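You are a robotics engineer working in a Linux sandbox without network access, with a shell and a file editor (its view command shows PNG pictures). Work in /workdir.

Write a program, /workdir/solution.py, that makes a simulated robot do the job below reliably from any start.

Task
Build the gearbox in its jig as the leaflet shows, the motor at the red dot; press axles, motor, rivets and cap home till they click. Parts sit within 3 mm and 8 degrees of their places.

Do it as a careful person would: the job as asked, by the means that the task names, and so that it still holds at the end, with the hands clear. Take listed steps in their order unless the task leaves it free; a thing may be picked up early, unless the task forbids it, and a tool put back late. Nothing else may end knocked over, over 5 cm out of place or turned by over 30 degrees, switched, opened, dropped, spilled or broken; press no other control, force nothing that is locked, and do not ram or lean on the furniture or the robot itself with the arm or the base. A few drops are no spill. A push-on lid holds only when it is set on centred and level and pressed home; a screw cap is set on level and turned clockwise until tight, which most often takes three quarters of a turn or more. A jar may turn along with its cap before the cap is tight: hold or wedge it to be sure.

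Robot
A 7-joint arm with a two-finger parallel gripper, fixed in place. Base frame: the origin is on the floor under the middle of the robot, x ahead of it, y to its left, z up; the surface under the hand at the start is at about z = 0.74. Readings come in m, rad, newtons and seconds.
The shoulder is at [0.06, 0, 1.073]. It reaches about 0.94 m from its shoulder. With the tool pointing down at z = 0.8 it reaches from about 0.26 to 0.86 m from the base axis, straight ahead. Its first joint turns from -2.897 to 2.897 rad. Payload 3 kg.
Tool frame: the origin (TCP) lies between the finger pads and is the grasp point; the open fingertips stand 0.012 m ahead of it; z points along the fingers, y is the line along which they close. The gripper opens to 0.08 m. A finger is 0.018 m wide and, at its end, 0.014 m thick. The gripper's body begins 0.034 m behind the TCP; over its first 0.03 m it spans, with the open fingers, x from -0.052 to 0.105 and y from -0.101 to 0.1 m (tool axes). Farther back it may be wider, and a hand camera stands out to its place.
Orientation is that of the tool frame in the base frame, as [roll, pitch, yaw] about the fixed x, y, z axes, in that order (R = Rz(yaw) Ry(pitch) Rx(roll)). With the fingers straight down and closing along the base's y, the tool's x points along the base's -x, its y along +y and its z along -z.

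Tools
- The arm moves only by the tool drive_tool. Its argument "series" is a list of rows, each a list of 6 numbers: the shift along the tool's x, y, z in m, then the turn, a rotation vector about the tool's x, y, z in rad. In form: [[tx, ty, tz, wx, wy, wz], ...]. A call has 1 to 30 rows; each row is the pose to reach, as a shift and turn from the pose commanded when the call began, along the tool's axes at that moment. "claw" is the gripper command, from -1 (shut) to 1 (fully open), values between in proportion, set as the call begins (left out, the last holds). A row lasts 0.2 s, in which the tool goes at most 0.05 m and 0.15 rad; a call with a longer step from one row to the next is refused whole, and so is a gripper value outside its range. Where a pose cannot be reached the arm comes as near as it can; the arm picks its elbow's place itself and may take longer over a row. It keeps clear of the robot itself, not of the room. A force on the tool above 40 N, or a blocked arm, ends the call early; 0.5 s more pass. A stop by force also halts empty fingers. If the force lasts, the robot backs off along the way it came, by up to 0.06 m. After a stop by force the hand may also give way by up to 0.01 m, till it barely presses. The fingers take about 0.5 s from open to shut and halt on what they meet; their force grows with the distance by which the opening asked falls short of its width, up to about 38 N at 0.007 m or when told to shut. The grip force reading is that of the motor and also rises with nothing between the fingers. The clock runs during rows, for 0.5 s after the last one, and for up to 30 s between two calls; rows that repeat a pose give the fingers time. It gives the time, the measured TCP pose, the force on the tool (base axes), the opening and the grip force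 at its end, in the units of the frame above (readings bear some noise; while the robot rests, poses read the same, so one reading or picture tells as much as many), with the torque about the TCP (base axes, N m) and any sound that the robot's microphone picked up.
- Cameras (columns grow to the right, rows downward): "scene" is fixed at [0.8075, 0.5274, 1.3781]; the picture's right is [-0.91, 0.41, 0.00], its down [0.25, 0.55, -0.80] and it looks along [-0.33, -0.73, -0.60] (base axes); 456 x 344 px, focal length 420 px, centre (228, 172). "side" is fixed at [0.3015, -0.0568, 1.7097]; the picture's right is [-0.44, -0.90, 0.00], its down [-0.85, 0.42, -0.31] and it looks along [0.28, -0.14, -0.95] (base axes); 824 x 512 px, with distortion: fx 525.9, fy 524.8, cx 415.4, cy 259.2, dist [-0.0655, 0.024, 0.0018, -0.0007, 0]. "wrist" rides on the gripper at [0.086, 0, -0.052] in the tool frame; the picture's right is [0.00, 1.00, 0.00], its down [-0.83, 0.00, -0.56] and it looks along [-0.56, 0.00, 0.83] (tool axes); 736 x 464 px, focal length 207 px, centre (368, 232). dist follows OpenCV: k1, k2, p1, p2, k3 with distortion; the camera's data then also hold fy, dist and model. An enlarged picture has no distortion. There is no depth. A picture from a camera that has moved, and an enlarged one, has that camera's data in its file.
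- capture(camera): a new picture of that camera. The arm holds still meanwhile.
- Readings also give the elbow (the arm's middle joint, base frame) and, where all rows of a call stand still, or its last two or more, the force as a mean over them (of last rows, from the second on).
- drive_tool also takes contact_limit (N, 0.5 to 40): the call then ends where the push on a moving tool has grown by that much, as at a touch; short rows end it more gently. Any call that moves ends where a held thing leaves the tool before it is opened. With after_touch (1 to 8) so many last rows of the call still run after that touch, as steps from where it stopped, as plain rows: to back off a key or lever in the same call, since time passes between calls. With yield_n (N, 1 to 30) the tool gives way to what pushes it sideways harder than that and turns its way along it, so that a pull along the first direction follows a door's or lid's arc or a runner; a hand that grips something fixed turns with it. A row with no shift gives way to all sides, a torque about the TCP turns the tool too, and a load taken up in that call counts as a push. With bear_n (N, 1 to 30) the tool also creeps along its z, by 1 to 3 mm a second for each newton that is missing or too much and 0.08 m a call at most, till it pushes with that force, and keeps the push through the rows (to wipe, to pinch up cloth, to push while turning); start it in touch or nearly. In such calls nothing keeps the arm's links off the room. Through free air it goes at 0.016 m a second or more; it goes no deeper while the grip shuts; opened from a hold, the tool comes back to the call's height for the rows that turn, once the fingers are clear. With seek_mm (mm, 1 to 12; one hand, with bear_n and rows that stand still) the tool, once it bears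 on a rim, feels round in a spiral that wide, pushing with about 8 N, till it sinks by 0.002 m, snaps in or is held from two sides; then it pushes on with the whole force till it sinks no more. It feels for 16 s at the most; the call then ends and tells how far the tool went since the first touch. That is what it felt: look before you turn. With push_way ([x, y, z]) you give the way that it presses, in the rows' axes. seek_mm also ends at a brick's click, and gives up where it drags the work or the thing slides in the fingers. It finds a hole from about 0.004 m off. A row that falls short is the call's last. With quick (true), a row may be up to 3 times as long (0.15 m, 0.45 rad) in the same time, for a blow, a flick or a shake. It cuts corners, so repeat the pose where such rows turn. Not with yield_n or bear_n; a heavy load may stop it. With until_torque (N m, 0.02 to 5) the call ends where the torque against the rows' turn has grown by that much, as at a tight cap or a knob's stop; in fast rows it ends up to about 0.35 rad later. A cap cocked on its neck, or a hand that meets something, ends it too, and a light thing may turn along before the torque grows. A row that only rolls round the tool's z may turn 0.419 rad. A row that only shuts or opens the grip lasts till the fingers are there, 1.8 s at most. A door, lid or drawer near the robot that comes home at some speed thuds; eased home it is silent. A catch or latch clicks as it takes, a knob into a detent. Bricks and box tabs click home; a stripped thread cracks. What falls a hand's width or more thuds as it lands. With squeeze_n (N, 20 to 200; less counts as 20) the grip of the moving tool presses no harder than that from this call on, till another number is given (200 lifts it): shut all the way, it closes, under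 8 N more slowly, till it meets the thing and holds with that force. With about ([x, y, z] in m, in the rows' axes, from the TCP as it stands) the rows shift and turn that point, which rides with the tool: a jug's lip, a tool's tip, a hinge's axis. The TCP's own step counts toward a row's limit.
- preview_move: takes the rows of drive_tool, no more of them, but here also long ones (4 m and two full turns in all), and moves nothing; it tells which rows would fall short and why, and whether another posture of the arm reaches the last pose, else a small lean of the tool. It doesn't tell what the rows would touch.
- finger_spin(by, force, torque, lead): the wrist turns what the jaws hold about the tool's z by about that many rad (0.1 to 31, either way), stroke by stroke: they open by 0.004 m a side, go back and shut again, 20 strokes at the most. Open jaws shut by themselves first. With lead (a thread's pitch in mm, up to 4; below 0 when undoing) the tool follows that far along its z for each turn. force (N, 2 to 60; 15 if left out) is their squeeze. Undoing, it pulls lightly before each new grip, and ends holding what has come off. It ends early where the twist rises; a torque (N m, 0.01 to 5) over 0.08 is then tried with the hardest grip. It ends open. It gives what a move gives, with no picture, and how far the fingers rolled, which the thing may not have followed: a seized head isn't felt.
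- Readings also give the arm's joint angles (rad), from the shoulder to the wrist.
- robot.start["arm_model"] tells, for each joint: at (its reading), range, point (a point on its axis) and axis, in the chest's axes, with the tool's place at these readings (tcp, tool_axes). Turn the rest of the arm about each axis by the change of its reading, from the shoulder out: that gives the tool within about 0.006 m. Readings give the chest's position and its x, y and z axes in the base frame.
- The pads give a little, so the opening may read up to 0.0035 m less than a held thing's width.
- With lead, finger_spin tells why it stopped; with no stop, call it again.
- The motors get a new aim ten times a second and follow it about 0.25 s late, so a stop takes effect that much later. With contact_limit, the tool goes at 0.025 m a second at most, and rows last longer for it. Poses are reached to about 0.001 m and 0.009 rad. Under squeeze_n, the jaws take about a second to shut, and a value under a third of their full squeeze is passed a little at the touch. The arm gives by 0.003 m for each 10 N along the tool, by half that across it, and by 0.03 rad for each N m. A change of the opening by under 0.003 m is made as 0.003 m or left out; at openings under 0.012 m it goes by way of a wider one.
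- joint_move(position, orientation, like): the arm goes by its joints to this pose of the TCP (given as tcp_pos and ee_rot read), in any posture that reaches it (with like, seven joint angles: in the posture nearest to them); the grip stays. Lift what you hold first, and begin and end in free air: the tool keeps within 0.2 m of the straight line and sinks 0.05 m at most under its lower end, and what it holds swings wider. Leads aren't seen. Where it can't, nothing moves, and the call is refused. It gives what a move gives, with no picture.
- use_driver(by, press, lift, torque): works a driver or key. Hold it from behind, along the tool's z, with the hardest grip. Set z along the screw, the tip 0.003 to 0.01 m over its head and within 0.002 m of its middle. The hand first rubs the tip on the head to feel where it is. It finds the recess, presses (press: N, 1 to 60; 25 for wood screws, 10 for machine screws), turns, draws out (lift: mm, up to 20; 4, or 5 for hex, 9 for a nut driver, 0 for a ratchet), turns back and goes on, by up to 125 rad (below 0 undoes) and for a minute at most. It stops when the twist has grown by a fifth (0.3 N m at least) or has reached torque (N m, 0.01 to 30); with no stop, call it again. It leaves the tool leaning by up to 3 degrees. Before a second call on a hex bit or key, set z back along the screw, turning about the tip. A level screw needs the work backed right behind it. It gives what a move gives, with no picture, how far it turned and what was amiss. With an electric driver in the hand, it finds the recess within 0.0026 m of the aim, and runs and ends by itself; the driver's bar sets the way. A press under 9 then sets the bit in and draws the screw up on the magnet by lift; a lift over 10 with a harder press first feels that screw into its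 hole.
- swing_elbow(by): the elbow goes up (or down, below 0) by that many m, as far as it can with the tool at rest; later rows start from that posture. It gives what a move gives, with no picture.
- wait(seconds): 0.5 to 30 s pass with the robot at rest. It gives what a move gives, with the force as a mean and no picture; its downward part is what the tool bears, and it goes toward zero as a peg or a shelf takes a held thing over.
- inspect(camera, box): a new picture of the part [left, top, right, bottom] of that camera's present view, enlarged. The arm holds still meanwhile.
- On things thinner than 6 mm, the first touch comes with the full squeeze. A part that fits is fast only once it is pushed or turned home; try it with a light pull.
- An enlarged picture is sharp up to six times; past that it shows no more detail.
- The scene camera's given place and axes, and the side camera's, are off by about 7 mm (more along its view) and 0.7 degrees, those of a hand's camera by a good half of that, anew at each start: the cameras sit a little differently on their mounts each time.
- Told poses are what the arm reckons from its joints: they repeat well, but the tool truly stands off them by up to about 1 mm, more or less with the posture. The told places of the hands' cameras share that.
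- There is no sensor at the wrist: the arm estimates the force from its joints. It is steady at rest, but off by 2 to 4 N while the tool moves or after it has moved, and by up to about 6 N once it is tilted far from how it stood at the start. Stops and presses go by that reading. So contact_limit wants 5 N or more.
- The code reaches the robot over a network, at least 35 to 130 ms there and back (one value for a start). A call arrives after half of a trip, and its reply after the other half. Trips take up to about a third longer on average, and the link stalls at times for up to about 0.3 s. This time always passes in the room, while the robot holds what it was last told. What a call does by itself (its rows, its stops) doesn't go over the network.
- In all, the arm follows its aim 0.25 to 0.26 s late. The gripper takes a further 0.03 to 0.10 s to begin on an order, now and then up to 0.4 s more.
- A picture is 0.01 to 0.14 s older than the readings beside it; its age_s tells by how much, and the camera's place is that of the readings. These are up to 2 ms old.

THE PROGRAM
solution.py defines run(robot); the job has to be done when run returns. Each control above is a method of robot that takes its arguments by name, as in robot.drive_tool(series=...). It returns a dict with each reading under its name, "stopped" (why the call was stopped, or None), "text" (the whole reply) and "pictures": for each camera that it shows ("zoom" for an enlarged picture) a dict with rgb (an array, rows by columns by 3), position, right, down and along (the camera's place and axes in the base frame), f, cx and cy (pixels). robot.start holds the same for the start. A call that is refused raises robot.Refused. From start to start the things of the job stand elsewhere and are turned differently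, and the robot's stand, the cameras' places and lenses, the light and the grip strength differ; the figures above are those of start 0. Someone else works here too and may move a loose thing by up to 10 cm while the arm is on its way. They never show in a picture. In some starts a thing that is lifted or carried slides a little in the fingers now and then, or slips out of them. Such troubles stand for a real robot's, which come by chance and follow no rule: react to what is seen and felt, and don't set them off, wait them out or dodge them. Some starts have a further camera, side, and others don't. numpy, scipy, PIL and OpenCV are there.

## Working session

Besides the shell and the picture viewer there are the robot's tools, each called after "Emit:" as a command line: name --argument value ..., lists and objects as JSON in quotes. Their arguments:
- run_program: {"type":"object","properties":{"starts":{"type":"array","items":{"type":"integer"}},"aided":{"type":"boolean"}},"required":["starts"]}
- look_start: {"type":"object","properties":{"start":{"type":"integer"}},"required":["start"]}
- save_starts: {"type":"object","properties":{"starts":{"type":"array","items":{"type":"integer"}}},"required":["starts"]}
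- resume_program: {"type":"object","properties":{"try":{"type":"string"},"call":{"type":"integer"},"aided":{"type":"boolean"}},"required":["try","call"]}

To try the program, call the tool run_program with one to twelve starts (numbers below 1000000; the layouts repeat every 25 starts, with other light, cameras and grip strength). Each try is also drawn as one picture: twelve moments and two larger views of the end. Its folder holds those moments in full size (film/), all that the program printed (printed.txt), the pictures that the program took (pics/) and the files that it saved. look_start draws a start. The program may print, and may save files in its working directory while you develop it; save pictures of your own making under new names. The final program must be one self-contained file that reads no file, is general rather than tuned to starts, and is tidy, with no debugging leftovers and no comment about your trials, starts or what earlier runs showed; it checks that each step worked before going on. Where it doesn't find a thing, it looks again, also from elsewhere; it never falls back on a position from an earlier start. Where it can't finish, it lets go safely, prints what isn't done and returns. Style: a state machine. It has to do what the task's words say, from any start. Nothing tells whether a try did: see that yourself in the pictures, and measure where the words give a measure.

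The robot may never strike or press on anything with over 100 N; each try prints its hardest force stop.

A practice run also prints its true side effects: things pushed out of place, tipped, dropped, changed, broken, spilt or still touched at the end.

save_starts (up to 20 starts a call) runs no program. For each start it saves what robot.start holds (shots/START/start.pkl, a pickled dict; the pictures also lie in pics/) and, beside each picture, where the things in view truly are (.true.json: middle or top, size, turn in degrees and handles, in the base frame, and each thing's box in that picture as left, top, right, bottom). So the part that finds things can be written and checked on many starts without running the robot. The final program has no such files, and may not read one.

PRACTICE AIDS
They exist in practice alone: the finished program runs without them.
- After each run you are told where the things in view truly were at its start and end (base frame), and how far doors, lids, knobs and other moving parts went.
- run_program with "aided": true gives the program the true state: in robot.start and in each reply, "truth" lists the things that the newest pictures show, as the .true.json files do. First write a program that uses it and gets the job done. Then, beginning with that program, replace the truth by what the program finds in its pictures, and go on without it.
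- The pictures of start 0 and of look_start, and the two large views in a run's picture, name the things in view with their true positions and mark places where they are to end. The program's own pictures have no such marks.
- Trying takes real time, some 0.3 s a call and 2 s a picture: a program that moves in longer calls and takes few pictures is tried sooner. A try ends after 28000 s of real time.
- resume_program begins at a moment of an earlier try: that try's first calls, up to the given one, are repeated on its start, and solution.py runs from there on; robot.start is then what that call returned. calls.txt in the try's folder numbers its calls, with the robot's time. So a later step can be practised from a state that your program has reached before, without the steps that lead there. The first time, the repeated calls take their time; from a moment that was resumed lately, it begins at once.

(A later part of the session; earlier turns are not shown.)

```bash
cd /workdir && sed -n 1,420p src/j_job.py
```

```text
# ---------------------------------------------------------------- the job

class State(Enum):
    SURVEY = auto()
    SEARCH = auto()
    CHOOSE = auto()
    VERIFY = auto()
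    LOCATE = auto()
    PLAN = auto()
    PICK = auto()
    RAKE = auto()
    EMPTY = auto()
    POUR = auto()
    CARRY = auto()
    ALIGN = auto()
    INSERT = auto()
    PRESS = auto()
    WITHDRAW = auto()
    RELEASE = auto()
    CHECK = auto()
    FINISH = auto()
    DONE = auto()


STATIONS = ((-280, -400), (-280, -250), (-280, -100), (-100, -100), (80, -100), (80, -250), (-100, -250),
            (80, -400), (-100, -400))
# The tries to insert a part: how far the measured error is trusted, and a shift in mm toward the camera and across.
RETRIES = ((1, 0, 0), (1, 0, 0), (0.3, 0, 0), (0.7, 0.9, 0), (0.7, -0.9, 0), (0.7, 0, 0.9), (0.7, 0, -0.9))
SWING = 20 * DEG        # how far a long part may tip between the fingers while it is carried
SURE = 0.5              # a part that scores less from afar may be something else
MOST_LOOKS = 24         # for one step of the leaflet
MOST_SEARCHES = 6
MOST_PICKS = 100        # for the whole job


class Job:
    """The state machine. Each state is the method of its name and returns the state that follows."""

    def __init__(self, robot):
        self.robot = robot
        self.arm = Arm(robot)
        self.eyes = Eyes(robot, self.arm)
        self.bench = None
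        self.first_views = []   # of the whole field
        self.views = []         # the latest such
        self.doubted = []       # kinds and places at which a part was not found or could not be taken
        self.mislaid = {}       # for a kind of which a part was dropped or has gone: where it was last
        self.suspects = []      # the steps of the axles of which one was heard to pop out of its snap
        self.step = None
        self.part = None        # the part that is being worked on
        self.aside = False      # whether that part is only in the way
        self.raked = None       # the part that the plate is to draw out of a corner
        self.guided = False     # whether it stands in its guide, short of its seat
        self.move = None
        self.held = None        # the part's pose in the tool while it is held
        self.grip = 0.0         # the opening on it
        self.askew = False      # whether it sits between the fingers in a way that could not be made out
        self.emptying = False   # whether parts are being taken off so that the case can be tipped out
        self.pours = 0          # how often it was to be tipped out
        self.picks = 0
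        self.shift = np.zeros(3)    # of this try from where the goal was measured
        self.error = np.eye(4)  # what makes told poses true at the goal
        self.begin_step(STEPS[0])

    def run(self):
        state = State.SURVEY
        while state is not State.DONE:
            state = self.enter(state)

    def enter(self, state):
        return getattr(self, state.name.lower())()

    def begin_step(self, step):
        self.step = step
        self.tries = Counter()
        self.looked_from = []
        self.arm.clicked = False

    # ------------------------------------------------------------ moving and looking

    def travel(self, T, gap=None, again=True):
        """Goes up, over and down to a pose by the shortest way that has room. Tells whether it arrived."""
        arm, bench = self.arm, self.bench
        if arm.contorted:
            self.straighten()
        relief = bench.overview(self.part if self.held is not None else None)
        load = [BODY, finger_points(0, max(arm.gap, gap or 0) / MM)]
        if self.held is not None:
            swings = (0, -SWING, SWING) if self.part.kind.length else (0,)
            load += [apply(pose(R=rot(EY * swing)) @ self.held, self.part.kind.shape.corners) for swing in swings]
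        load = np.vstack(load)

        def routes():
            if self.held is not None:
                yield [*relief.skim(np.array(arm.path([T], 0.015)), load, bench.floor), T]
            elif min(arm.aim[2, 3], T[2, 3]) > bench.floor + 0.065:
                yield [T]
            for hubs, height in itertools.product(((), (0,), (1,), (0, 1)), (0.09, 0.13, 0.2, 0.28)):
                ends = [moved(P, EZ * max(0.0, bench.floor + height - P[2, 3])) for P in (arm.aim, T)]
                middle = [pose(bench.free_spot() + EZ * height, ends[i][:3, :3]) for i in hubs]
                yield [ends[0], *middle, ends[1], T]

        best = (np.inf,)
        for route in routes():
            poses = np.array(arm.path(route, 0.015))
            tight, wide = relief.clearance(poses, load)
            risk = 8 * (wide < 8 * MM).sum() + 200 * (tight < 0).sum() + 200 * (arm.joints.solve(poses)[1] < 0.03).sum()
            best = min(best, (risk + len(poses), route), key=first)
            if risk == 0:
                break
        stopped = arm.move(*best[1], speed=0.04 if self.held is None else 0.025, rest=2, gap=gap)
        if self.held is not None and self.lost():
            return False
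        if stopped and again:
            self.straighten()
            return self.travel(T, gap, False)
        if stopped:
            bench.failed.append(T)
        return not stopped

    def straighten(self):
        """Takes the arm back to its usual posture, high above the middle of the field."""
        arm, bench = self.arm, self.bench
        bearing = arm.joints.bearing(at(bench.field, -100, -200))
        hub = (arm.joints.shoulder + 0.55 * direction(bearing)) * (1, 1, 0) + (bench.floor + 0.22) * EZ
        risen = nudged(arm.aim, np.r_[0, 0, max(bench.floor + 0.17 - arm.aim[2, 3], 0.03), arm.wrist_bend])
        arm.move(risen, speed=0.02)
        arm.move(pose(hub, arm.aim[:3, :3]))
        arm.unwind(pose(hub, tool_axes(bearing)))

    def rise(self, height):
        return self.arm.move(moved(self.arm.aim, EZ * height), speed=0.012, rest=1)

    def photo(self, points, margin):
        return self.bench.clutter.mark(self.eyes.look(points, margin))

    def scan(self, field, round_):
        """Pictures of the whole field; each round takes them from other places."""
        dx, dy, yaw = ((0, 0, 0), (-60, 50, 25), (-30, -30, -25))[round_ % 3]
        R = tool_axes(heading(field) + (90 + yaw) * DEG)
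        views = []
        for i, (x, y) in enumerate(STATIONS):
            place = at(field, x + dx, y + dy, 200) - R[:, 0] * 0.087
            excess = distance(place[:2], self.arm.joints.shoulder[:2]) - 0.76
            T = pose(place - max(excess, 0.0) * direction(self.arm.joints.bearing(place)), R)
            if self.bench:
                self.travel(T if yaw else self.first_views[i].tool)
            else:
                self.arm.move(T, rest=2)
            views.append(self.eyes.look_down())
        return views

    def take_stock(self, views, levels):
        """Finds the loose parts and the clutter in pictures of the whole field. What is new in them counts most."""
        bench, field = self.bench, self.bench.field
        self.views = views
        bench.loose = [part for part in bench.loose if part.score > SURE]
        missing = bench.missing()
        for kind in filter(missing.get, (CASE, PLATE)):
            met, T = spot_slab(kind, views, field, bench.things())
            if met > 0.35:
                bench.loose.append(Thing(kind, T))
        plate = bench.loose_plate()
        if plate:
            bench.fixtures.setdefault(REST, Thing(REST, flat_pose(*plate.pose[:2, 3], bench.floor, heading(plate.pose))))
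        met, T = spot_pot(views, field)
        if met > 0.4:
            bench.fixtures[POT] = Thing(POT, T)
        stale = [view is not old and distance(view.eye, old.eye) < 25 * MM and view.unchanged(old, bench.floor + 8 * MM)
                 for view, old in zip(views, self.first_views)]
        for least, kinds in ((80, (OUTPUT, GEAR, ROLLER)), (36, (CAP, *SLEEVES, MOTOR)), (26, (RIVET, AXLE))):
            bench.map_clutter(views, least)
            for kind in filter(missing.get, kinds):
                for view, same in zip(views, stale):
                    bench.clutter.mark(view).weight *= 1 - 0.75 * same * (kind in self.mislaid)
                doubted = [place for other, place in self.doubted if other is kind]
                parts = find_parts(kind, missing[kind], views, field, bench.things(), levels, doubted, self.mislaid.get(kind))
                parts = [part for part in parts if bench.carries(part, 10 * MM)]
                bench.loose += parts[:missing[kind]]
                bench.spares[kind] = parts[missing[kind]:][:3]
        bench.map_clutter(views)

    def measure(self):
        """Looks at the part from two sides and corrects its pose. Tells whether it is there."""
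        bench, part = self.bench, self.part
        views = []
        for T in sorted(bench.look_poses(part, self.eyes, self.looked_from), key=lambda T: distance(T, self.arm.aim)):
            self.travel(T)
            views.append(self.photo(part.middle, 1.3 * part.kind.radius + 0.01))
        if not views:
            return False
        if bench.built and bench.on_jig(part):
            error, _ = bench.register(views, bench.jig)
            for view in views:
                view.pose = error @ view.pose
        if part.kind.length:
            solids = [thing.solid for thing in bench.things(part)]
            T, _ = fit_pose(views, part.kind, part.pose, (5, 5, 3, 1, 1, 4), (4, 2.5, 1.5), solids)
            T, score = fit_pose(views, part.kind, T, (2, 2, 2, 3, 3, 2), (1.5, 1, 0.6, 0.4, 0.25), solids)
        else:
            score, T = identify(part.kind, part.middle, views, bench.things(part), bench.floor, part.pose)
        found = Thing(part.kind, T, score)
        if score < self.least_score(found) or not bench.carries(found, 4 * MM, part):
            self.looked_from += [view.eye for view in views]
            return False
        part.pose, part.score = moved(T, EZ * max(bench.floor - np.vstack(found.blocks)[:, 2].min(), 0.0)), 1.0
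        return True

    def least_score(self, found):
        """How well the part must match to be believed: less where it is known to be, more where edges mimic it."""
        if found.kind is AXLE and self.bench.clutter.near(found.middle):
            return 0.7
        if self.part.score == 1 and distance(found.middle, self.part.middle) < 4 * MM:
            return 0.33
        return {MOTOR: 0.42, AXLE: 0.57}.get(found.kind, 0.5) - 0.03 * max(self.tries["search"] - 3, 0)

    def give_up_place(self):
        """Forgets where the part was thought to be. Tells whether the latest search has another place for it."""
        bench, part = self.bench, self.part
        self.doubted.append((part.kind, part.middle))
        bench.loose.remove(part)
        if not bench.spares.get(part.kind):
            return False
        bench.loose.append(bench.spares[part.kind].pop(0))
        bench.map_clutter(self.views)
        return True

    def may_empty(self):
        """Whether the case may be emptied: only while it is open, and not again and again."""
        kinds = {step.kind for step in self.bench.built}
        return CASE in kinds and PLATE not in kinds and self.pours < 3

    def may_lie_in_case(self, kind):
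        """Whether a part was mislaid so near the case that it may hide in it; an axle bounces far."""
        return kind in self.mislaid and (kind is AXLE or distance(self.mislaid[kind][:2], self.bench.jig.middle[:2]) < 0.12)

    def close_up(self, fixture, points):
        """A close picture of some points on the jig or the board; also measures the error of told poses there."""
        views = [self.photo(np.vstack(fixture.blocks), 3 * MM), self.photo(points, 8 * MM)]
        self.error, _ = self.bench.register(views, fixture)
        return views[1]

    def find_in_hand(self, view):
        """Measures how the part sits between the fingers, where it may have slid or swung. Tells how well it matches."""
        kind, T, axes = self.part.kind, view.tool @ self.held, frame_along(-EZ, view.tool[:3, 0])

        def fitted(kind, start, widths, spread=(0.6, 0.3, 1.5, 0.7, 4, 0.7)):
            found, met = fit_pose([view], kind, start, spread, widths, axes=axes)
            return found, met - 0.004 * max(np.linalg.norm(rotvec(found @ inv(T))) / DEG - 3, 0)

        stayed = fitted(kind, T, (1.2, 0.8, 0.5, 0.35, 0.25, 0.15), (0.4, 0.3, 1.5, 0.5, 1, 0.5))
        pads, plain = pose(at(view.tool, z=6)), replace(kind, toothed=None, pitch=0)
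        swings = (0, 8, -8, 16, -16, 24, -24, 32, -32) if stayed[1] < 0.7 else (0,)
        starts = [moved(pads @ pose(R=rot(axes[:, 1] * swing * DEG)) @ inv(pads) @ T, -EZ * depth * MM)
                  for swing in swings for depth in (-7.5, -5, -2.5, 0, 2.5, 5, 8)]
        rough = sorted((fitted(plain, start, (1.2, 0.8, 0.5)) for start in starts), key=second)
        slid = max((fitted(kind, start, (0.6, 0.35, 0.25, 0.15)) for start, _ in rough[-3:]), key=second)
        found, met = slid if slid[1] > stayed[1] + 0.08 else stayed
        if met > 0.3:
            self.held = inv(view.tool) @ found
        return met

    def in_hand(self):
        """The present hold, as the only way to take the part."""
        self.part.pose = self.arm.aim @ self.held
        return [[Grasp(0.0, self.arm.aim, self.part.pose, self.move.width)]]

    def lower(self, tool, enough):
        """Lowers the tool to a pose, or to so far above it, easing the part past a rim. Tells whether it got there."""
        arm = self.arm
        for _ in range(4):
            arm.creep(tool, 7, 1.2 * MM)
            short = arm.pose[2, 3] - tool[2, 3]
            if short < enough:
                return True
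            if self.lost() or arm.blocked or arm.press(9, min(short, 2.5 * MM)) < min(short - 0.7 * MM, 1.5 * MM):
                break
        return False

    def set_down(self):
        """Lowers what is held onto a free spot till it touches, and lets go."""
        arm = self.arm
        spot = pose(self.bench.free_spot(self.part), tool_axes(yaw_and_lean(arm.aim)[0]))
        self.travel(moved(spot, 0.07 * EZ))
        arm.creep(moved(arm.aim, EZ * (spot[2, 3] + 13 * MM - arm.aim[2, 3])), 7, 1.5 * MM)
        self.part.pose = arm.pose @ self.held
        arm.grip(self.grip + OPENING * MM)
        self.held = None
        self.rise(50 * MM)

    def offset_from_seat(self):
        """The part's distance from its seat sideways and upward (mm), and its turn from it (degrees)."""
        kind, seat = self.part.kind, self.bench.seat(self.step)
        shift = (self.part.middle - at(seat, z=kind.height / 2)) / MM
        turn = min(angle_between(T[:3, 2], self.part.pose[:3, 2]) if kind.round else
                   np.linalg.norm(rotvec(inv(T) @ self.part.pose)) for T in alike_poses(kind, seat, 1))
        return math.hypot(*shift[:2]), shift[2], turn / DEG

    def judge(self):
        """Decides from the part's measured pose what it needs next."""
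        self.guided = False
        if self.aside or self.part.kind is not self.step.kind:
            return State.PLAN
        across, above, turn = self.offset_from_seat()
        if across > 2.5 or turn > 10 or above > self.step.entry - 0.5:
            return State.PLAN
        if above < -4 and self.part.kind in SLEEVES:
            self.bench.undo(next(step for step in STEPS if step.kind is GEAR and step.seat[0] == self.step.seat[0]))
            return State.CHOOSE
        fast = self.arm.clicked or not self.step.clicks or self.tries["press"] >= (2 if above < 0.7 else 5)
        if fast and above < (2.0 if self.arm.clicked else 1.3) and turn < 5:
            self.part.pose = self.bench.seat(self.step)
            self.bench.loose.remove(self.part)
            self.bench.built[self.step] = self.part
            if self.suspects[:1] == [self.step]:
                self.suspects = [] if self.arm.clicked else self.suspects[1:]
            return State.CHOOSE
        self.tries["short"] += 1
        self.guided = self.tries["home"] < 2 * self.tries["seat"] + 2
        return State.EMPTY if self.tries["short"] > 7 and self.may_empty() else State.PLAN

    def lost(self):
        return self.arm.gap < max(self.arm.asked + 0.6 * MM, self.grip - 3 * MM)

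    # ------------------------------------------------------------ the states

    def survey(self):
        """Finds the bench and how the camera sits on the hand, then every part."""
        arm, eyes = self.arm, self.eyes
        views = [View(picture) for picture in self.robot.start["pictures"].values()]
        for turn in (0, -50, 100, -150, 200):
            if turn:
                centre = pose(arm.joints.shoulder)
                arm.move(centre @ flat_pose(0, 0, 0, turn * DEG) @ inv(centre) @ arm.aim, rest=1)
                views = [View(self.robot.capture(camera=name)["pictures"][name]) for name in ("wrist", "scene")]
            score, rough = max((spot_board([view], flat_pose(0, 0, TABLE, 0), (-1000, 1000), (-1000, 1000), 10, 5)
                                for view in views), key=first)
            if score > 1.1:
                break
        else:
            return State.FINISH
        views = self.scan(rough, self.tries["survey"])
        fingers = []
        for gap in (0.016, 0.07):
            arm.move(pose(at(rough, -150, -330, 90), arm.aim[:3, :3]), gap=gap, rest=3)
            fingers.append(eyes.look_at_fingers())
        eyes.fit_place(fingers)
        for view in views:
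            eyes.correct(view)
        _, rough = spot_board(views, rough, (-260, 260), (-200, 200), 3, 2)
        board = Thing(BOARD, fit_pose(views, BOARD, rough, (5, 5, 3, 0.01, 0.01, 2), (4, 2.5, 1.5))[0])
        met = eyes.fit_turn(views, [board], (2, 1.2, 0.8, 0.5))
        eyes.balance(views, board)
        jig_met, T = spot_slab(JIG, views, board.pose, [board])
        if min(met, jig_met) < 0.45:
            self.tries["survey"] += 1
            return State.SURVEY if self.tries["survey"] < 3 else State.FINISH
        jig = Thing(JIG, T)
        eyes.fit_place(fingers)
        eyes.fit_turn(views, [board, jig], (1, 0.6, 0.4, 0.3))
        self.bench = Bench(arm.joints, board, jig)
        self.bench.loose = [Thing(AXLE, board.pose @ pose(np.r_[place, HOLDERS[AXLE][1]] * MM)) for place in AXLE_CUPS]
        self.first_views = views
        self.take_stock(views, (5, 11, 17, 25))
        return State.CHOOSE

    def search(self):
        """Looks over the whole field again."""
        self.tries["search"] += 1
        if self.tries["search"] == 3 and self.may_lie_in_case(self.step.kind) and self.may_empty():
            return State.EMPTY
        if self.tries["search"] > MOST_SEARCHES:
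            return State.FINISH
        views = self.scan(self.bench.field, self.tries["search"] - 1)
        self.bench.follow_board(views)
        self.take_stock(views, (2, 7, 12, 18, 25, 33, 41, 50))
        return State.CHOOSE

    def choose(self):
        """Takes the next part of the leaflet in turn, after whatever else lies on the jig.

        Before the case and before the plate it makes sure of every part, so that none is an unknown obstacle.
        Before the plate it also fetches what lies in a corner, as the plate may be needed to rake that out.
        """
        bench = self.bench
        if self.emptying:
            return State.EMPTY
        if self.suspects and self.suspects[0] in bench.built:
            bench.undo(self.suspects[0])
        step = next((step for step in STEPS if step not in bench.built), None)
        if step is None:
            return State.FINISH
        if step is not self.step:
            self.begin_step(step)
        stocktaking = step.kind in (CASE, PLATE)
        unsure = [part for part in bench.loose if part.score < SURE and stocktaking]
        in_the_way = [part for part in bench.loose if part.kind is not step.kind and bench.on_jig(part)
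                      and not (bench.built and self.tries[part] >= 2)]
        parts = [part for part in bench.loose if part.kind is step.kind]
        if step.kind is PLATE:
            in_the_way += [part for part in bench.loose if part.kind is not PLATE and self.tries[part] < 3 and bench.cornered(part)]
        self.aside, self.raked = bool(in_the_way), None
        if unsure:
            self.part = min(unsure, key=lambda part: distance(part.middle, self.arm.aim[:3, 3]))
            return State.VERIFY
        if stocktaking and bench.missing() and self.tries["search"] < 2:
            return State.SEARCH
        if in_the_way:
            self.part = min(in_the_way, key=lambda part: self.tries[part] - part.middle[2])
        elif parts:
            self.part = min(parts, key=lambda part: self.tries[part] + distance(part.middle, bench.seat(step)[:3, 3]))
        return State.LOCATE if in_the_way or parts else State.SEARCH

    def verify(self):
        """Looks closely at what may or may not be a part."""
        if not self.measure():
            self.give_up_place()
        return State.CHOOSE
```

```bash
cd /workdir && sed -n 420,720p src/j_job.py
```

```text
        return State.CHOOSE

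    def locate(self):
        """Measures the part's pose before it is taken."""
        self.tries["look"] += 1
        if self.tries["look"] > MOST_LOOKS:
            return State.FINISH
        if self.tries[self.part] < 4 and self.measure():
            return self.judge()
        if self.part.score > SURE:
            self.mislaid[self.part.kind] = self.part.middle
        return State.CHOOSE if self.give_up_place() else State.SEARCH

    def plan(self):
        """Chooses a grasp and where to bring the part with it.

        Where there is none, a neighbour has to make way: the part's, or that of the plate which might rake it out.
        """
        bench = self.bench
        self.part = part = self.raked or self.part
        self.move = self.guided and bench.plan_push(part, self.step) or \
            bench.plan(part, None if self.aside else self.step, self.tries)
        self.raked = part if self.move and self.move.goal.name in ("rake", "turn") else None
        if self.raked:
            self.tries[part] += 0.5
            self.part, self.aside = bench.loose_plate(), True
        if self.move:
            return State.PICK
        self.tries[part] += 1
        if bench.on_jig(part) and not part.kind.length and self.may_empty():
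            return State.LOCATE if self.tries[part] < 2 else State.EMPTY
        near, plate = bench.neighbours(part), bench.loose_plate()
        if plate and not part.kind.length:
            near += bench.neighbours(plate)
        near = [other for other in near if self.tries[other] < self.tries[part]]
        if not near:
            return State.CHOOSE
        self.part, self.aside = near[0], True
        return State.LOCATE

    def pick(self):
        """Checks the part's place from just above it, goes down gently and takes it."""
        arm, part, move = self.arm, self.part, self.move
        kind = part.kind
        self.picks += 1
        if self.picks > MOST_PICKS:
            return State.FINISH
        clear = max(25 * MM, apply(move.part, kind.shape.corners)[:, 2].max() + 25 * MM - move.tool[2, 3])
        if not self.travel(moved(move.tool, EZ * clear), (move.width + OPENING) * MM):
            self.tries[part] += 1
            return State.LOCATE
        view = self.photo(apply(move.part, kind.shape.corners), 5 * MM)
        T, met = fit_pose([view], kind, move.part, (1.2, 1.2, 0.4, 0.3, 0.3, 1), (2, 1.2, 0.8, 0.5, 0.35, 0.25),
                          [thing.solid for thing in self.bench.things(part)])
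        if met < 0.3 or distance(T[:3, 3], move.part[:3, 3]) > 5.5 * MM:
            self.tries[part] += 1
            self.bench.failed.append(move.tool)
            return State.LOCATE
        tool = T @ inv(move.part) @ move.tool
        arm.move(moved(tool, EZ * (clear - 10 * MM)), speed=0.01)
        if arm.creep(tool, step=2 * MM) and arm.pose[2, 3] - tool[2, 3] > 1.5 * MM:
            self.rise(clear)
            self.tries[part] += 1
            self.bench.failed.append(tool)
            return State.LOCATE
        if lies_thin(kind, T):
            arm.press(6, 2.5 * MM)
        arm.clicked = arm.popped = False
        by_its_point = kind is RIVET and abs(tool[:3, 1] @ T[:3, 2]) > 0.8
        arm.grip(move.width * MM)
        arm.grip(0.0 if move.rough else max(move.width - (2 if by_its_point else 9), 0) * MM)
        self.bench.spares.clear()
        self.held = moved(inv(tool) @ T, (inv(arm.pose) @ tool)[:3, 3] * (1, 0, 1))
        self.grip = arm.gap
        if self.lost() or not move.rough and abs(arm.gap / MM - move.width + 0.7) > 2.5:
            self.tries[part] += 1
            self.held = None
            arm.grip((move.width + OPENING) * MM)
            self.rise(clear)
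            return State.LOCATE
        self.tries[move.goal.name] += 1
        self.tries["insert"] = 0
        self.error = np.eye(4)
        if move.goal.name == "home":
            move.spot = moved(arm.aim @ self.held, EZ * (move.spot[2, 3] - T[2, 3]))
            return State.INSERT
        self.rise(35 * MM)
        return State.CARRY

    def rake(self):
        """Draws a part out of its corner with the plate, which then goes back to where it lay."""
        arm, move = self.arm, self.move
        arm.creep(moved(arm.aim, (move.end - move.spot)[:3, 3]), 10, 3 * MM)
        way = unit((move.end - move.spot)[:3, 3])
        gone = (self.error @ arm.pose @ self.held - move.spot)[:3, 3] @ way
        self.raked.pose = moved(self.raked.pose, way * max(gone - 20 * MM, 0.0))
        arm.creep(moved(arm.aim, (EZ - way) * 8 * MM), 10, 3 * MM)
        self.rise(40 * MM)
        home = plain_goal("aside", move.part)
        self.move = replace(move, goal=home, spot=home.seat, end=None)
        self.error = np.eye(4)
        return State.CARRY

    def empty(self):
        """Empties the case, as a part seems to lie in it where the fingers cannot get at it.

        What lifts off is laid aside, one part at a time; then the case is taken out to be tipped.
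        """
        bench = self.bench
        top = bench.topmost()
        self.emptying = bool(top)
        if top:
            self.begin_step(top)
            self.part, self.aside = bench.built[top], True
            bench.undo(top)
            return State.LOCATE
        self.pours += 1
        self.move = bench.plan_pour(bench.built[STEPS[0]])
        if not self.move:
            return State.CHOOSE
        self.begin_step(STEPS[0])
        self.part, self.aside = bench.built.pop(self.step), False
        bench.loose = [self.part] + [part for part in bench.loose if not bench.on_jig(part)]
        return State.PICK

    def pour(self):
        """Gives the part time to fall out of the tipped case, which then goes back into the jig."""
        arm, seat = self.arm, self.bench.seat(self.step)
        arm.follow([moved(arm.aim, EZ * lift * MM) for lift in (12, 0, 12, 0, 0, 0, 0)])
        self.mislaid.update(dict.fromkeys(self.bench.missing(), self.move.goal.seat[:3, 3]))
        self.move = replace(self.move, goal=guided_goal("seat", CASE, seat, self.step.entry, (0,), 0.0), spot=seat)
        return State.CARRY

    def above_goal(self, height):
        """The tool's pose with the part so far above where it begins to be guided."""
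        goal, spot = self.move.goal, self.move.spot
        top = max(goal.seat[2, 3] + goal.entry - spot[2, 3], 0.0) if goal.entry else 0.0
        return inv(self.error) @ moved(spot, EZ * (top + height)) @ inv(self.held)

    def dropped(self):
        """Forgets a part that has slipped; if it has caught between the fingers again, it is put down first."""
        arm, part = self.arm, self.part
        part.pose = arm.pose @ self.held
        if arm.gap > arm.asked + 0.6 * MM:
            self.set_down()
        else:
            self.rise(30 * MM)
        self.held = None
        self.mislaid[part.kind] = part.middle
        self.bench.loose.remove(part)
        return State.SEARCH

    def carry(self):
        """Brings the part above its goal."""
        goal = self.move.goal
        height = 35 if self.part.kind.length and goal.name != "pour" else 10
        arrived = not self.lost() and self.travel(self.above_goal(height * MM))
        if self.lost():
            return self.dropped()
        if not arrived:
            return State.WITHDRAW
        if goal.name == "pour":
            return State.POUR
        return State.ALIGN if goal.entry or goal.name == "rake" else State.INSERT

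    def align(self):
        """Measures the part in the hand and the goal under it, and brings the one over the other."""
        arm, bench, part, goal = self.arm, self.bench, self.part, self.move.goal
        before = self.held
        part.pose = arm.pose @ before
        points = np.vstack([*part.blocks, moved(goal.seat, EZ * goal.entry)[:3, 3]])
        met = self.find_in_hand(self.close_up(bench.jig if goal.name == "seat" else bench.board, points))
        self.askew = met < (0.45 if part.kind is MOTOR else 0.57) and self.tries["askew"] < 2
        if self.askew:
            self.tries["askew"] += 1
            return State.WITHDRAW
        if np.linalg.norm(rotvec(self.held @ inv(before))) > 4 * DEG:
            self.tries["insert"] += 1
            move = self.tries["insert"] < len(RETRIES) and bench.plan_onward(part, self.in_hand(), goal)
            self.move = move or self.move
            return State.CARRY if move else State.WITHDRAW
        trust, toward, across = RETRIES[self.tries["insert"]]
        self.error = nudged(np.eye(4), trust * np.r_[self.error[:3, 3], rotvec(self.error)])
        self.shift = frame_along(-EZ, arm.aim[:3, 0]) @ (toward, across, 0) * MM
        arm.move(moved(self.above_goal(3 * MM), self.shift), speed=0.004, rest=1)
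        return State.INSERT

    def insert(self):
        """Lowers the part gently into its goal."""
        arm, move, goal = self.arm, self.move, self.move.goal
        tool = inv(self.error) @ move.spot @ inv(self.held)
        lift = move.spot[2, 3] - goal.seat[2, 3]
        clicks = goal.name in ("seat", "home") and self.step.clicks
        if not goal.entry:
            arm.creep(tool, 7, 1.2 * MM)
            return State.RAKE if goal.name == "rake" else State.RELEASE
        tool = moved(tool, self.shift * (goal.name != "home"))
        arrived = self.lower(tool, max(goal.entry - lift - 3 * MM if clicks else 0.0, 1.2 * MM))
        if self.lost():
            return self.dropped()
        if goal.name == "home" or arrived:
            upright = tilt_of(tool @ UPSIDE_DOWN) < 15 * DEG and lift < 0.5 * MM
            return State.PRESS if clicks and (upright or goal.name == "home") else State.RELEASE
        self.tries["insert"] += 1
        if arm.blocked or self.tries["insert"] >= len(RETRIES):
            self.bench.failed.append(tool)
            return State.WITHDRAW
        arm.move(moved(arm.aim, EZ * max(self.above_goal(4 * MM)[2, 3] - arm.aim[2, 3], 3 * MM)), speed=0.004, rest=2)
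        return State.ALIGN

    def press(self):
        """Presses the held part home till it clicks; gently, an axle that is down already, or the fingers slide on it."""
        self.tries["press"] += 1
        short = self.arm.pose[2, 3] - (inv(self.error) @ self.move.spot @ inv(self.held))[2, 3]
        if self.part.kind is AXLE and self.move.goal.name == "home" and short < 0.7 * MM:
            self.arm.press(18, 1.2 * MM)
        else:
            self.arm.press(32, short + 3 * MM)
        return State.RELEASE

    def withdraw(self):
        """Takes a part that will not go in to a holder or a free spot, to begin with it anew."""
        bench, part, name = self.bench, self.part, self.move.goal.name
        self.rise(20 * MM)
        ways, goals = self.in_hand(), []
        if name == "seat" and part.kind in HOLDERS and not self.askew:
            goals += bench.holder_goals(part, 0.0)
        if name != "aside":
            goals.append(bench.aside_goal(part, 5.0))
        self.move, self.error, self.raked, self.askew, self.tries["insert"] = None, np.eye(4), None, False, 0
        for goal in goals:
            self.move = bench.plan_onward(part, ways, goal, self.move)
        if self.move:
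            return State.CARRY
        self.set_down()
        return State.LOCATE

    def release(self):
        """Opens a little, or more where something is wedged between the fingers, and backs off upward."""
        arm, bench, part, goal = self.arm, self.bench, self.part, self.move.goal
        part.pose = self.error @ arm.pose @ self.held
        arm.grip(self.move.width * MM + (OPENING - 2) * MM)
        if arm.gap > arm.asked + 1.5 * MM:
            arm.grip(arm.gap + 4 * MM)
        self.held = None
        self.rise(max(25 * MM, np.vstack(part.blocks)[:, 2].max() + 25 * MM - arm.aim[2, 3]))
        if self.raked:
            self.part, self.raked, self.aside = self.raked, None, self.raked.kind is not self.step.kind
            return State.LOCATE
        if goal.name not in ("seat", "home"):
            if goal.entry:
                part.pose = moved(part.pose, goal.seat[:3, 3] - self.move.spot[:3, 3])
            return State.CHOOSE if self.aside else State.LOCATE
        return State.CHECK

    def check(self):
        """Looks whether the part sits where the leaflet shows it, and heeds a snap that was heard to come undone."""
        bench, part, step = self.bench, self.part, self.step
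        kind, seat = part.kind, bench.seat(step)
        above = np.clip(self.offset_from_seat()[1], 0, step.entry) * MM
        view = self.close_up(bench.jig, np.vstack([apply(seat, kind.shape.corners), part.middle]))
        view.pose = self.error @ view.pose
        solids = [thing.solid for thing in bench.things(part)]
        spread = (0.6, 0.6, 1, 0.5, 0.5, 0.5) if kind.length else (0.2, 0.2, 1.5, 1, 1, 1)
        T, met = max((fit_pose([view], kind, moved(seat, EZ * lift), spread, (1, 0.6, 0.4, 0.25), solids)
                      for lift in np.arange(0, above + 1.5 * MM, 2.5 * MM)), key=second)
        if met > 0.4:
            part.pose = T
        following = self.judge() if met > 0.6 else State.LOCATE
        if self.arm.popped and (step.clicks or not self.arm.clicked):
            axles = [other for other in bench.built if other.kind is AXLE and other is not step]
            if kind is PLATE:
                for axle in axles:
                    bench.undo(axle)
            else:
                self.suspects = sorted(axles, key=lambda axle: abs(axle.seat[0] - step.seat[0]))[:3]
            following = State.CHOOSE
        self.arm.popped = False
        return following

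    def finish(self):
        """Takes the hand clear and tells what is not done."""
        left = [step.kind.name for step in STEPS if not self.bench or step not in self.bench.built]
        if self.held is not None:
            self.set_down()
        if self.bench:
            self.travel(pose(self.bench.free_spot() + 0.22 * EZ, tool_axes(yaw_and_lean(self.arm.aim)[0])))
        print("Not built in: " + ", ".join(left) if left else "The gearbox is built.")
        return State.DONE


def run(robot):
    Job(robot).run()
```

```bash
cd /workdir && cat src/i_bench.py
```

```text
# ---------------------------------------------------------------- the leaflet's steps and the bench

@dataclass(eq=False)
class Step:
    kind: Kind
    seat: tuple             # in mm from the middle of the case's underside
    entry: float            # the part is guided over so many mm above its seat
    lifts: tuple = (0,)     # the heights above its seat at which it may be let go
    clicks: bool = False


AXLE_TOP = 37
STEPS = [
    Step(CASE, (0, 0, 0), 6),
    *(Step(AXLE, (x, 0, 4), top - 4, clicks=True) for x, top in zip(AXLE_X, BOSS_TOPS)),
    *(Step(GEAR, (x, 0, top), AXLE_TOP - top, (30 - top, 31.5 - top)) for x, top in zip(AXLE_X[:3], BOSS_TOPS)),
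    Step(OUTPUT, (AXLE_X[3], 0, BOSS_TOPS[3]), AXLE_TOP - BOSS_TOPS[3], (7.5, 9)),
    Step(MOTOR, (MOTOR_X, 0, 8.75), 9, (0, 2, 4, 5.5), clicks=True),
    *(Step(kind, (x, 0, top + 7.5), AXLE_TOP - top - 7.5, (23 - top, 24.5 - top)) for kind, x, top in zip(SLEEVES, AXLE_X, BOSS_TOPS)),
    Step(PLATE, (0, 0, 34), 21),
    *(Step(RIVET, (x, y, 28), 9, (0, 2, 4), clicks=True) for x, y in POSTS),
    Step(ROLLER, (AXLE_X[3], 0, 37), 18, (0, 3, 6)),
    Step(CAP, (AXLE_X[3], 0, 49), 6, (0, 2), clicks=True)]

# What holds a part upright on the board: the places, the height of the part's underside, the guided depth.
HOLDERS = {AXLE: (AXLE_CUPS, 6, 11), RIVET: (RIVET_CUPS, 9, 9), MOTOR: ([MOTOR_RING], 10, 7)}
UPSIDE_DOWN = pose(R=DOWN)
RAKE = 80 * MM          # how far a part is drawn out of a corner
SLIDE = 1.5 * MM        # how far the fingers may slide down a part that they press home
FAR = 0.79              # beyond this reach the hand has to lean
# Where a part may lie in the tool's x and z (mm) to be looked at, and what each choice costs.
LOOKS = ((45, 75, 0.1), (10, 80, 0.0), (-35, 85, 0.6), (-80, 110, 1.5), (10, 135, 2.0), (-80, 155, 3.0))


@dataclass(eq=False)
class Goal:
    """A place to bring a part to, with all the poses in which it may be let go there."""
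    name: str
    seat: np.ndarray
    entry: float
    poses: np.ndarray
    costs: np.ndarray
    ends: np.ndarray = None     # for raking, where it is drawn to from each pose


def alike_poses(kind, T, count=24):
    """The poses that a part cannot be told apart in."""
    turns = list(spins(np.zeros(3), count if kind.round else 2 if kind is MOTOR else 1))
    flips = [np.eye(4), pose(EZ * kind.height * MM, rot(EX * math.pi))][:1 + kind.flips]
    return [T @ turn @ flip for flip in flips for turn in turns]


def plain_goal(name, T):
    T = moved(T, 0.5 * MM * EZ)
    return Goal(name, T, 0.0, T[None], np.zeros(1))


def guided_goal(name, kind, seat, entry, lifts, cost):
    rows = [(moved(T, EZ * lift * MM), cost + 0.2 * (lift - lifts[0])) for lift in lifts for T in alike_poses(kind, seat)]
    return Goal(name, seat, entry * MM, *map(np.array, zip(*rows)))


class Bench:
    """What is known of where everything is."""

    def __init__(self, joints, board, jig):
        self.joints, self.board, self.jig = joints, board, jig
        self.field = board.pose     # the frame in which the bench is searched
        self.fixtures = {BOARD: board, JIG: jig}
        self.loose = []
        self.spares = {}        # for each kind, the next likeliest places of a part
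        self.built = {}         # the part of each step that is done
        self.failed = []        # poses that the tool did not get to, or that were of no use
        self.clutter = None

    @property
    def floor(self):
        return self.field[2, 3]

    def things(self, but=None):
        return [thing for thing in [*self.fixtures.values(), *self.built.values(), *self.loose] if thing is not but]

    def missing(self):
        """How many parts of each kind are nowhere to be seen."""
        return Counter(step.kind for step in STEPS if step not in self.built) - Counter(part.kind for part in self.loose)

    def carries(self, part, slack, but=None):
        """Whether the bench or a known thing lies close under a part."""
        corners = np.vstack(part.blocks)
        low, high = corners.min(0) - slack, corners.max(0) + slack
        blocks = [block for thing in self.things(but) for block in thing.blocks]
        return low[2] < self.floor or any((block.max(0) > low).all() and (block.min(0) < high).all() for block in blocks)

    def seat(self, step):
        return self.jig.pose @ pose(np.add(step.seat, (0, 0, JIG_TOP)) * MM)

    def register(self, views, fixture):
        """What makes told poses true near the jig or the board, in the posture of these views."""
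        whole = near = fixture.kind.shape
        if fixture is self.jig and STEPS[0] in self.built:
            near = Shape()
            for step in self.built:
                near.include(step.kind.shape, np.add(step.seat, (0, 0, JIG_TOP)), rims=not step.kind.toothed)
            whole = Shape().include(near).include(whole)
        solids = [part.solid for part in self.loose if distance(part.middle, fixture.middle) < 0.2]

        def error(x):
            return fixture.pose @ flat_pose(*x) @ inv(fixture.pose)

        x = np.zeros(4)
        for shape, spread, widths in ((whole, (1.5, 1.5, 0.5, 0.3), (2, 1.3, 0.8, 0.5)),
                                      (near, (0.4, 0.4, 0.1, 0.3), (0.5, 0.35, 0.25))):
            x, met = fit_edges(lambda x: [(v, shape, fixture.pose, solids, error(x) @ v.pose) for v in views],
                               x, np.array(spread) * (MM, MM, MM, DEG), widths)
        return error(x) if met > 0.25 else np.eye(4), met

    def follow_board(self, views):
        """Finds the loose board anew; where it has been moved, what lies on it has gone along."""
        before, halves = self.board.pose, BOARD.shape.corners.max(0)[:2]
        _, rough = spot_board(views, self.field, (-260, 260), (-200, 200), 3, 2)
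        rough[2, 3] = self.floor
        T, met = fit_pose(views, BOARD, rough, (5, 5, 0.01, 0.01, 0.01, 2), (4, 2.5, 1.5, 1))
        if met > 0.4 and max(distance(at(T, x), at(before, x)) for x in (-150, 150)) > 2.5 * MM:
            self.board.pose = T
            for part in self.loose:
                if (np.abs(apply(inv(before), part.middle)[:2]) < halves).all():
                    part.pose = T @ inv(before) @ part.pose

    def map_clutter(self, views, least=16):
        self.clutter = Clutter(views, self.field, self.things(), least, self.clutter)

    def on_jig(self, part):
        return (np.abs(apply(inv(self.jig.pose), part.middle)[:2]) < np.array([76, 42]) * MM + min(part.kind.radius, 0.03) / 2).all()

    def undo(self, step):
        """Counts a step as not done, and with it those whose parts keep the hand from its part."""
        for later in STEPS[STEPS.index(step):]:
            on_its_axis = later.seat[:2] == step.seat[:2] and later.kind is not GEAR
            covers = later.seat[0] >= step.seat[0] if step.kind is GEAR else on_its_axis
            if (covers or later.kind is PLATE) and later in self.built:
                self.loose.append(self.built.pop(later))

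    def topmost(self):
        """The last step built whose part lifts off: it has not clicked, and it is not the gear under the motor."""
        captive = any(step.kind is MOTOR for step in self.built) and next(step for step in STEPS if step.kind is GEAR)
        return next((step for step in STEPS[:0:-1] if step in self.built and not step.clicks and step is not captive), None)

    def relief(self, things, centre, half, cell, margins):
        origin = centre[:2] - half * MM
        points = grid(flat_pose(*origin, 0, 0), (0, 2 * half), (0, 2 * half), cell)
        heights = np.zeros(points.shape[:2], np.float32)
        for block in sorted((block for thing in things for block in thing.blocks), key=lambda b: b[:, 2].max()):
            fill_hull(heights, (block[:, :2] - origin) / (cell * MM), float(block[:, 2].max()))
        return Relief(np.maximum(heights, self.clutter.at(points) + np.float32(self.floor)), origin, cell * MM, margins)

    def overview(self, but=None):
        return self.relief(self.things(but), at(self.field, -100, -130), 640, 4, (6, 14))

    def site(self, centre, part, lying_there=True, reach=50):
        guards = [Thing(GUARD, axle.pose) for step, axle in self.built.items()
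                  if step.kind is AXLE and distance(axle.middle[:2], centre[:2]) > 12 * MM]
        near = self.relief(self.things(part) + guards, centre, reach + part.kind.radius / MM, 0.5, (0.6, 1.5, 3))
        return Site(self.joints, near, self.overview(None if lying_there else part), self.failed)

    def free_spot(self, part=None):
        """An open place on the mat that the arm reaches with ease, away from where a part lies now."""
        relief = self.overview()
        heights = relief.maps[0]
        room = cv2.distanceTransform(np.uint8(heights < self.floor + MM), cv2.DIST_L2, 5) * relief.cell
        points = np.dstack([*np.meshgrid(*[o + np.arange(len(heights)) * relief.cell for o in relief.origin]), 0 * heights + self.floor])
        reach = np.linalg.norm((points - self.joints.shoulder)[..., :2], axis=2)
        wanted = 0.085 + (part.kind.radius if part else 0) / 2
        score = np.minimum(room, wanted) - np.maximum(np.abs(reach - 0.52) - 0.06, 0)
        score -= 0.03 * np.linalg.norm(points - self.jig.pose[:3, 3], axis=2)
        return points[np.unravel_index(score.argmax(), score.shape)]

    def open_goal(self, name, part, turns, costs, lifts=(0.5,)):
        """Poses on a free spot, for some turns of the part."""
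        spot, rows = self.free_spot(part), []
        for (R, cost), lift in itertools.product(zip(turns, costs), lifts):
            T = about_middle(part.kind, spot, R)
            rise = self.floor + lift * MM - apply(T, part.kind.shape.corners)[:, 2].min()
            rows.append((moved(T, EZ * rise), cost + 0.15 * lift))
        return Goal(name, pose(spot), 0.0, *map(np.array, zip(*rows)))

    def goals(self, part, step, used):
        """Where a part may go next, best first: its seat, or a place from which that is easier to reach."""
        kind, tilt = part.kind, tilt_of(part.pose)
        tilt = min(tilt, math.pi - tilt) if kind.flips else tilt
        if step:
            cost = 5.0 * (tilt > 25 * DEG and kind not in (RIVET, MOTOR) and used["upright"] + used["holder"] < 3)
            yield guided_goal("seat", kind, self.seat(step), step.entry, step.lifts, cost)
        if kind in HOLDERS:
            yield from self.holder_goals(part, 3.0 + 3 * used["holder"])
        else:
            for share, cost in ((0, 3.0), (0.3, 3.5), (0.6, 5.0), (0.9, 7.0)):
                if not share or share * kind.tipping < tilt and not kind.length:
                    yield self.tilted_goal("upright", part, share * kind.tipping, cost + 3 * used["upright"])
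        if not kind.length and kind is not GEAR and tilt > 40 * DEG:
            for angle, cost in ((90, 5.0), (105, 6.0)) if tilt > 140 * DEG else ((90, 9.0),):
                yield self.tilted_goal("lying", part, angle * DEG, cost + 4 * used["lying"])

    def holder_goals(self, part, cost):
        """The free holders of a part's kind that are nearest to the jig."""
        places, height, entry = HOLDERS[part.kind]
        seats = [self.board.pose @ pose(np.r_[place, height] * MM) for place in places]
        seats = [T for T in seats if all(distance(other.middle[:2], T[:2, 3]) > 0.012 + other.kind.radius / 2
                                         for other in self.loose if not other.kind.length)]
        for T in sorted(seats, key=lambda T: distance(T[:3, 3], self.jig.pose[:3, 3]))[:2]:
            yield guided_goal("holder", replace(part.kind, flats=False), T, entry, (0, 2, 4), cost)

    def tilted_goal(self, name, part, tilt, cost):
        """A free spot, with the part tilted by an angle; a lying part is best left across the arm's reach."""
        outward = direction(self.joints.bearing(self.free_spot(part)))
        ends = [T[:3, :3] for T in alike_poses(part.kind, np.eye(4), 1)][::1 + (part.kind is MOTOR)]
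        turns = [rot(EZ * angle * DEG) @ rot(EY * side * tilt) @ end
                 for angle in range(0, 360, 30 if tilt else 15) for side in (SIDES if tilt else (1,)) for end in ends]
        costs = [cost + 3 * abs(R[:, 2] @ outward) * (name == "lying") for R in turns]
        return self.open_goal(name, part, turns, costs, (0.5, 4, 12, 28) if tilt else (0.5, 3))

    def plan(self, part, step, used):
        """The next move for a part, or None where the hand has no room to take it."""
        site = self.site(part.middle, part)
        ways, best = [grasps for grasps in ways_to_take(part.kind, part.pose, site) if grasps], None
        for goal in self.goals(part, step, used) if ways else ():
            if not best or goal.costs.min() + min(grasps[0].cost for grasps in ways) < best.cost:
                best = self.plan_onward(part, ways, goal, best)
        for slant in (0, 8, -8, 15, -15, 20, -20):
            if not best and slant == 8 and self.reach(part) > FAR - 0.05:
                best = self.plan_rake(part)
            if not best or best.cost > 16 and not slant:
                ways += rough_ways(part.kind, part.pose, site, slant)
                best = self.plan_onward(part, ways, self.aside_goal(part, 11.0 + 6 * used["aside"]), best)
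        return best

    def reach(self, part):
        return distance(part.middle[:2], self.joints.shoulder[:2])

    def holds_on(self, part, shift=np.zeros(3)):
        """In how many ways the hand has room to take a part squarely where it lies, or some way from there."""
        return sum(map(len, ways_to_take(part.kind, moved(part.pose, shift), self.site(part.middle + shift, part))))

    def cornered(self, part):
        return self.reach(part) > FAR or not self.holds_on(part)

    def neighbours(self, part):
        """The loose parts that may keep the fingers from a part, nearest first."""
        outline = cv2.convexHull(np.float32(np.vstack(part.blocks)[:, :2] / MM))
        gaps = {other: min(-cv2.pointPolygonTest(outline, corner[:2] / MM, True) for corner in np.vstack(other.blocks))
                for other in self.loose if other is not part}
        return sorted((other for other in gaps if gaps[other] < 36), key=gaps.get)

    def loose_plate(self):
        return next((part for part in self.loose if part.kind is PLATE), None)

    def rake_goals(self, part, plate, end, stuck):
        """One end of the plate slopes down behind a part and draws it toward the robot, best to where it can be taken.

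        In the big hole the part follows the plate; at a plain edge it mostly goes the way that the edge faces.
        """
        corners, inward = np.vstack(part.blocks), -direction(self.joints.bearing(part.middle))
        drawn = [thing for thing in self.loose if thing is plate or distance(thing.middle, part.middle) < 0.06]
        before, after = (self.relief(things, part.middle, 220, 1, (2,))
                         for things in (self.things(part), [thing for thing in self.things() if thing not in drawn]))
        outline = np.array([(x, y, 0) for x in range(-68, 69, 4) for y in range(-27, 28, 6)]) * MM
        yaws = [yaw for yaw in np.arange(0, 360, 5) * DEG if direction(yaw) @ inward > 0.5]
        rows = []
        for yaw, slope, offset in itertools.product(yaws, (22, 28, 35, 42, 50), (0, -4, 4, -12, 12)):
            back, caught = direction(yaw), end < 0 and abs(offset) < 5
            foot = part.middle + back * (((corners - part.middle) @ back).min() - 4 * MM) + np.cross(EZ, back) * offset * MM
            foot[2] = corners[:, 2].min() + 1.5 * MM
            T = pose(foot, rot(EZ * yaw) @ rot(-EY * slope * DEG)) @ flat_pose(68 * MM, 0, 0, math.pi * (end > 0))
            for swerve in np.arange(-40, 41, 10) * DEG:
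                way, course = direction(yaw + swerve), direction(yaw + swerve * (1 if caught else 0.3))
                lead = np.ptp(corners[:, 2]) / math.tan(slope * DEG) / (way @ back)
                if before.room(apply(T, outline) - way * lead)[0] < 0:
                    continue
                steps = np.arange(-lead, RAKE, 4 * MM)[:, None, None]
                free = np.minimum(after.room(apply(T, outline) + steps * way)[0],
                                  after.room(corners + 1.5 * MM * EZ + (steps + lead / 2).clip(0) * course)[0]) > 0
                drag = steps[np.argmin(np.r_[free, False]) - 1].item()
                if drag > 20 * MM and free[0]:
                    cost = 6 * (1 - course @ inward) + 4 * (1 - drag / RAKE) + ((slope - 40) / 15) ** 2 + abs(offset) / 8
                    cost += (1 if caught else 3) * (0.5 + (swerve / 0.5) ** 2) + stuck(*np.round(course * drag / (8 * MM)))
                    rows.append((moved(T, -way * lead), cost, moved(T, way * drag)))
        rows.sort(key=second)
        return [Goal("rake", part.pose, 0.0, *map(np.array, zip(*rows[i:i + 200]))) for i in range(0, len(rows), 200)]

    def plan_rake(self, part):
        """How to take the plate, as long as it is loose, and draw a small part out of its corner with it.

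        Where that works only with the plate lying the other way round, the move is to turn it.
        """
        plate, best = self.loose_plate(), None
        if not plate or part.kind.length:
            return None
        here, there = self.site(plate.middle, plate), self.site(part.middle, plate, False, 160)
        stuck = cache(lambda *cell: 7 / (1 + self.holds_on(part, np.array(cell) * 8 * MM) / 15))
        goals = [(end, goal) for end in SIDES for goal in self.rake_goals(part, plate, end, stuck)]
        for T in (plate.pose, plate.pose @ flat_pose(0, 0, 0, math.pi)):
            ways = list(ways_to_take(PLATE, T, here))
            for end, goal in goals:
                far_holds = [[grasp for grasp in way if end * (inv(grasp.part) @ grasp.tool)[0, 3] < -20 * MM] for way in ways]
                best = cheapest_move(far_holds, goal, there, best)
            if best and T is plate.pose:
                return best
        return best and cheapest_move(ways_to_take(PLATE, plate.pose, here), plain_goal("turn", T), here)

    def plan_pour(self, case):
        """How to take the case and tip it over a free spot, the motor's cradle uppermost."""
        ways = list(ways_to_take(CASE, case.pose, self.site(case.middle, case)))
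        slopes = list(itertools.product(range(0, 360, 15), (115, 125, 135)))
        turns = [rot(EZ * yaw * DEG) @ rot(EY * tilt * DEG) for yaw, tilt in slopes]
        goal = self.open_goal("pour", case, turns, [(135 - tilt) / 4 for _, tilt in slopes], (3, 15, 30))
        return cheapest_move(ways, goal, replace(self.site(goal.seat[:3, 3], case, False), most_tilt=90 * DEG))

    def aside_goal(self, part, cost=0.0):
        """A free spot, with the part leaning as it does now."""
        turns = [rot(EZ * angle * DEG) @ part.pose[:3, :3] for angle in range(0, 360, 15)]
        return self.open_goal("aside", part, turns, [cost] * len(turns), (1.5, 10, 20, 35))

    def plan_onward(self, part, ways, goal, best=None):
        site = self.site(goal.seat[:3, 3], part, False, 50 if goal.ends is None else 160)
        return cheapest_move(ways, goal, site, best)

    def plan_push(self, part, step):
        """An upright grasp with which to bring home a part that is in its guide already."""
        short = max(part.middle[2] - at(self.seat(step), z=part.kind.height / 2)[2], 0.0)
        up = EZ * (short + SLIDE)
        ways = ways_to_take(part.kind, moved(part.pose, -up), self.site(part.middle, part))
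        best = min(itertools.chain(*ways), key=lambda grasp: grasp.cost + 4 * tilt_of(grasp.tool @ UPSIDE_DOWN), default=None)
        if not best:
            return None
        home = moved(best.part, EZ * SLIDE)
        return replace(best, tool=moved(best.tool, up), part=moved(best.part, up), spot=home,
                       goal=Goal("home", home, step.entry * MM, None, None))

    def look_poses(self, part, eyes, avoid):
        """Two poses of the tool, turned alike, from which the camera sees a part well."""
        centre, scale = part.middle, 1.6 if part.kind.length else 1.0
        bearing = self.joints.bearing(centre)
        pairs, costs = [], []
        for yaw, lean, (x, z, cost) in itertools.product(np.arange(12) * 30 * DEG + bearing, (0, 15, 30), LOOKS):
            R = tool_axes(yaw, direction(bearing - math.pi / 2) * lean * DEG)
            pairs.append([pose(centre - R @ (x, 45 * side, z) * MM * scale, R) for side in SIDES])
            cost += 2 * abs(R[:, 1] @ part.pose[:3, 2]) * (part.kind is AXLE)
            costs.append(cost + sum(max(0.0, 1.2 - distance(eyes.camera(pairs[-1][0])[:3, 3], old) / 0.1) for old in avoid))
        pairs = np.array(pairs)
        costs = costs + Site(self.joints, None, self.overview(), self.failed).rate(pairs, finger_points(0, 80), aloft=True).mean(1)
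        points = apply(part.pose, part.kind.shape.corners[::3]) * 0.8 + centre * 0.2
        others = [thing for thing in self.things(part) if distance(thing.middle, centre) < thing.kind.radius + 0.05]
        best = np.argsort(costs)[:40]
        for i in best:
            for T in pairs[i]:
                eye = eyes.camera(T)[:3, 3]
                sight = np.linspace(centre, eye, 30)[None, 2:]
                costs[i] += 2 * np.mean(sum(thing.hides(points, eye) for thing in others) > 0)
                costs[i] += 2 * (self.clutter.at(sight) + self.floor > sight[..., 2]).any()
        i = min(best, key=lambda i: costs[i])
        return list(pairs[i]) if np.isfinite(costs[i]) else []
```

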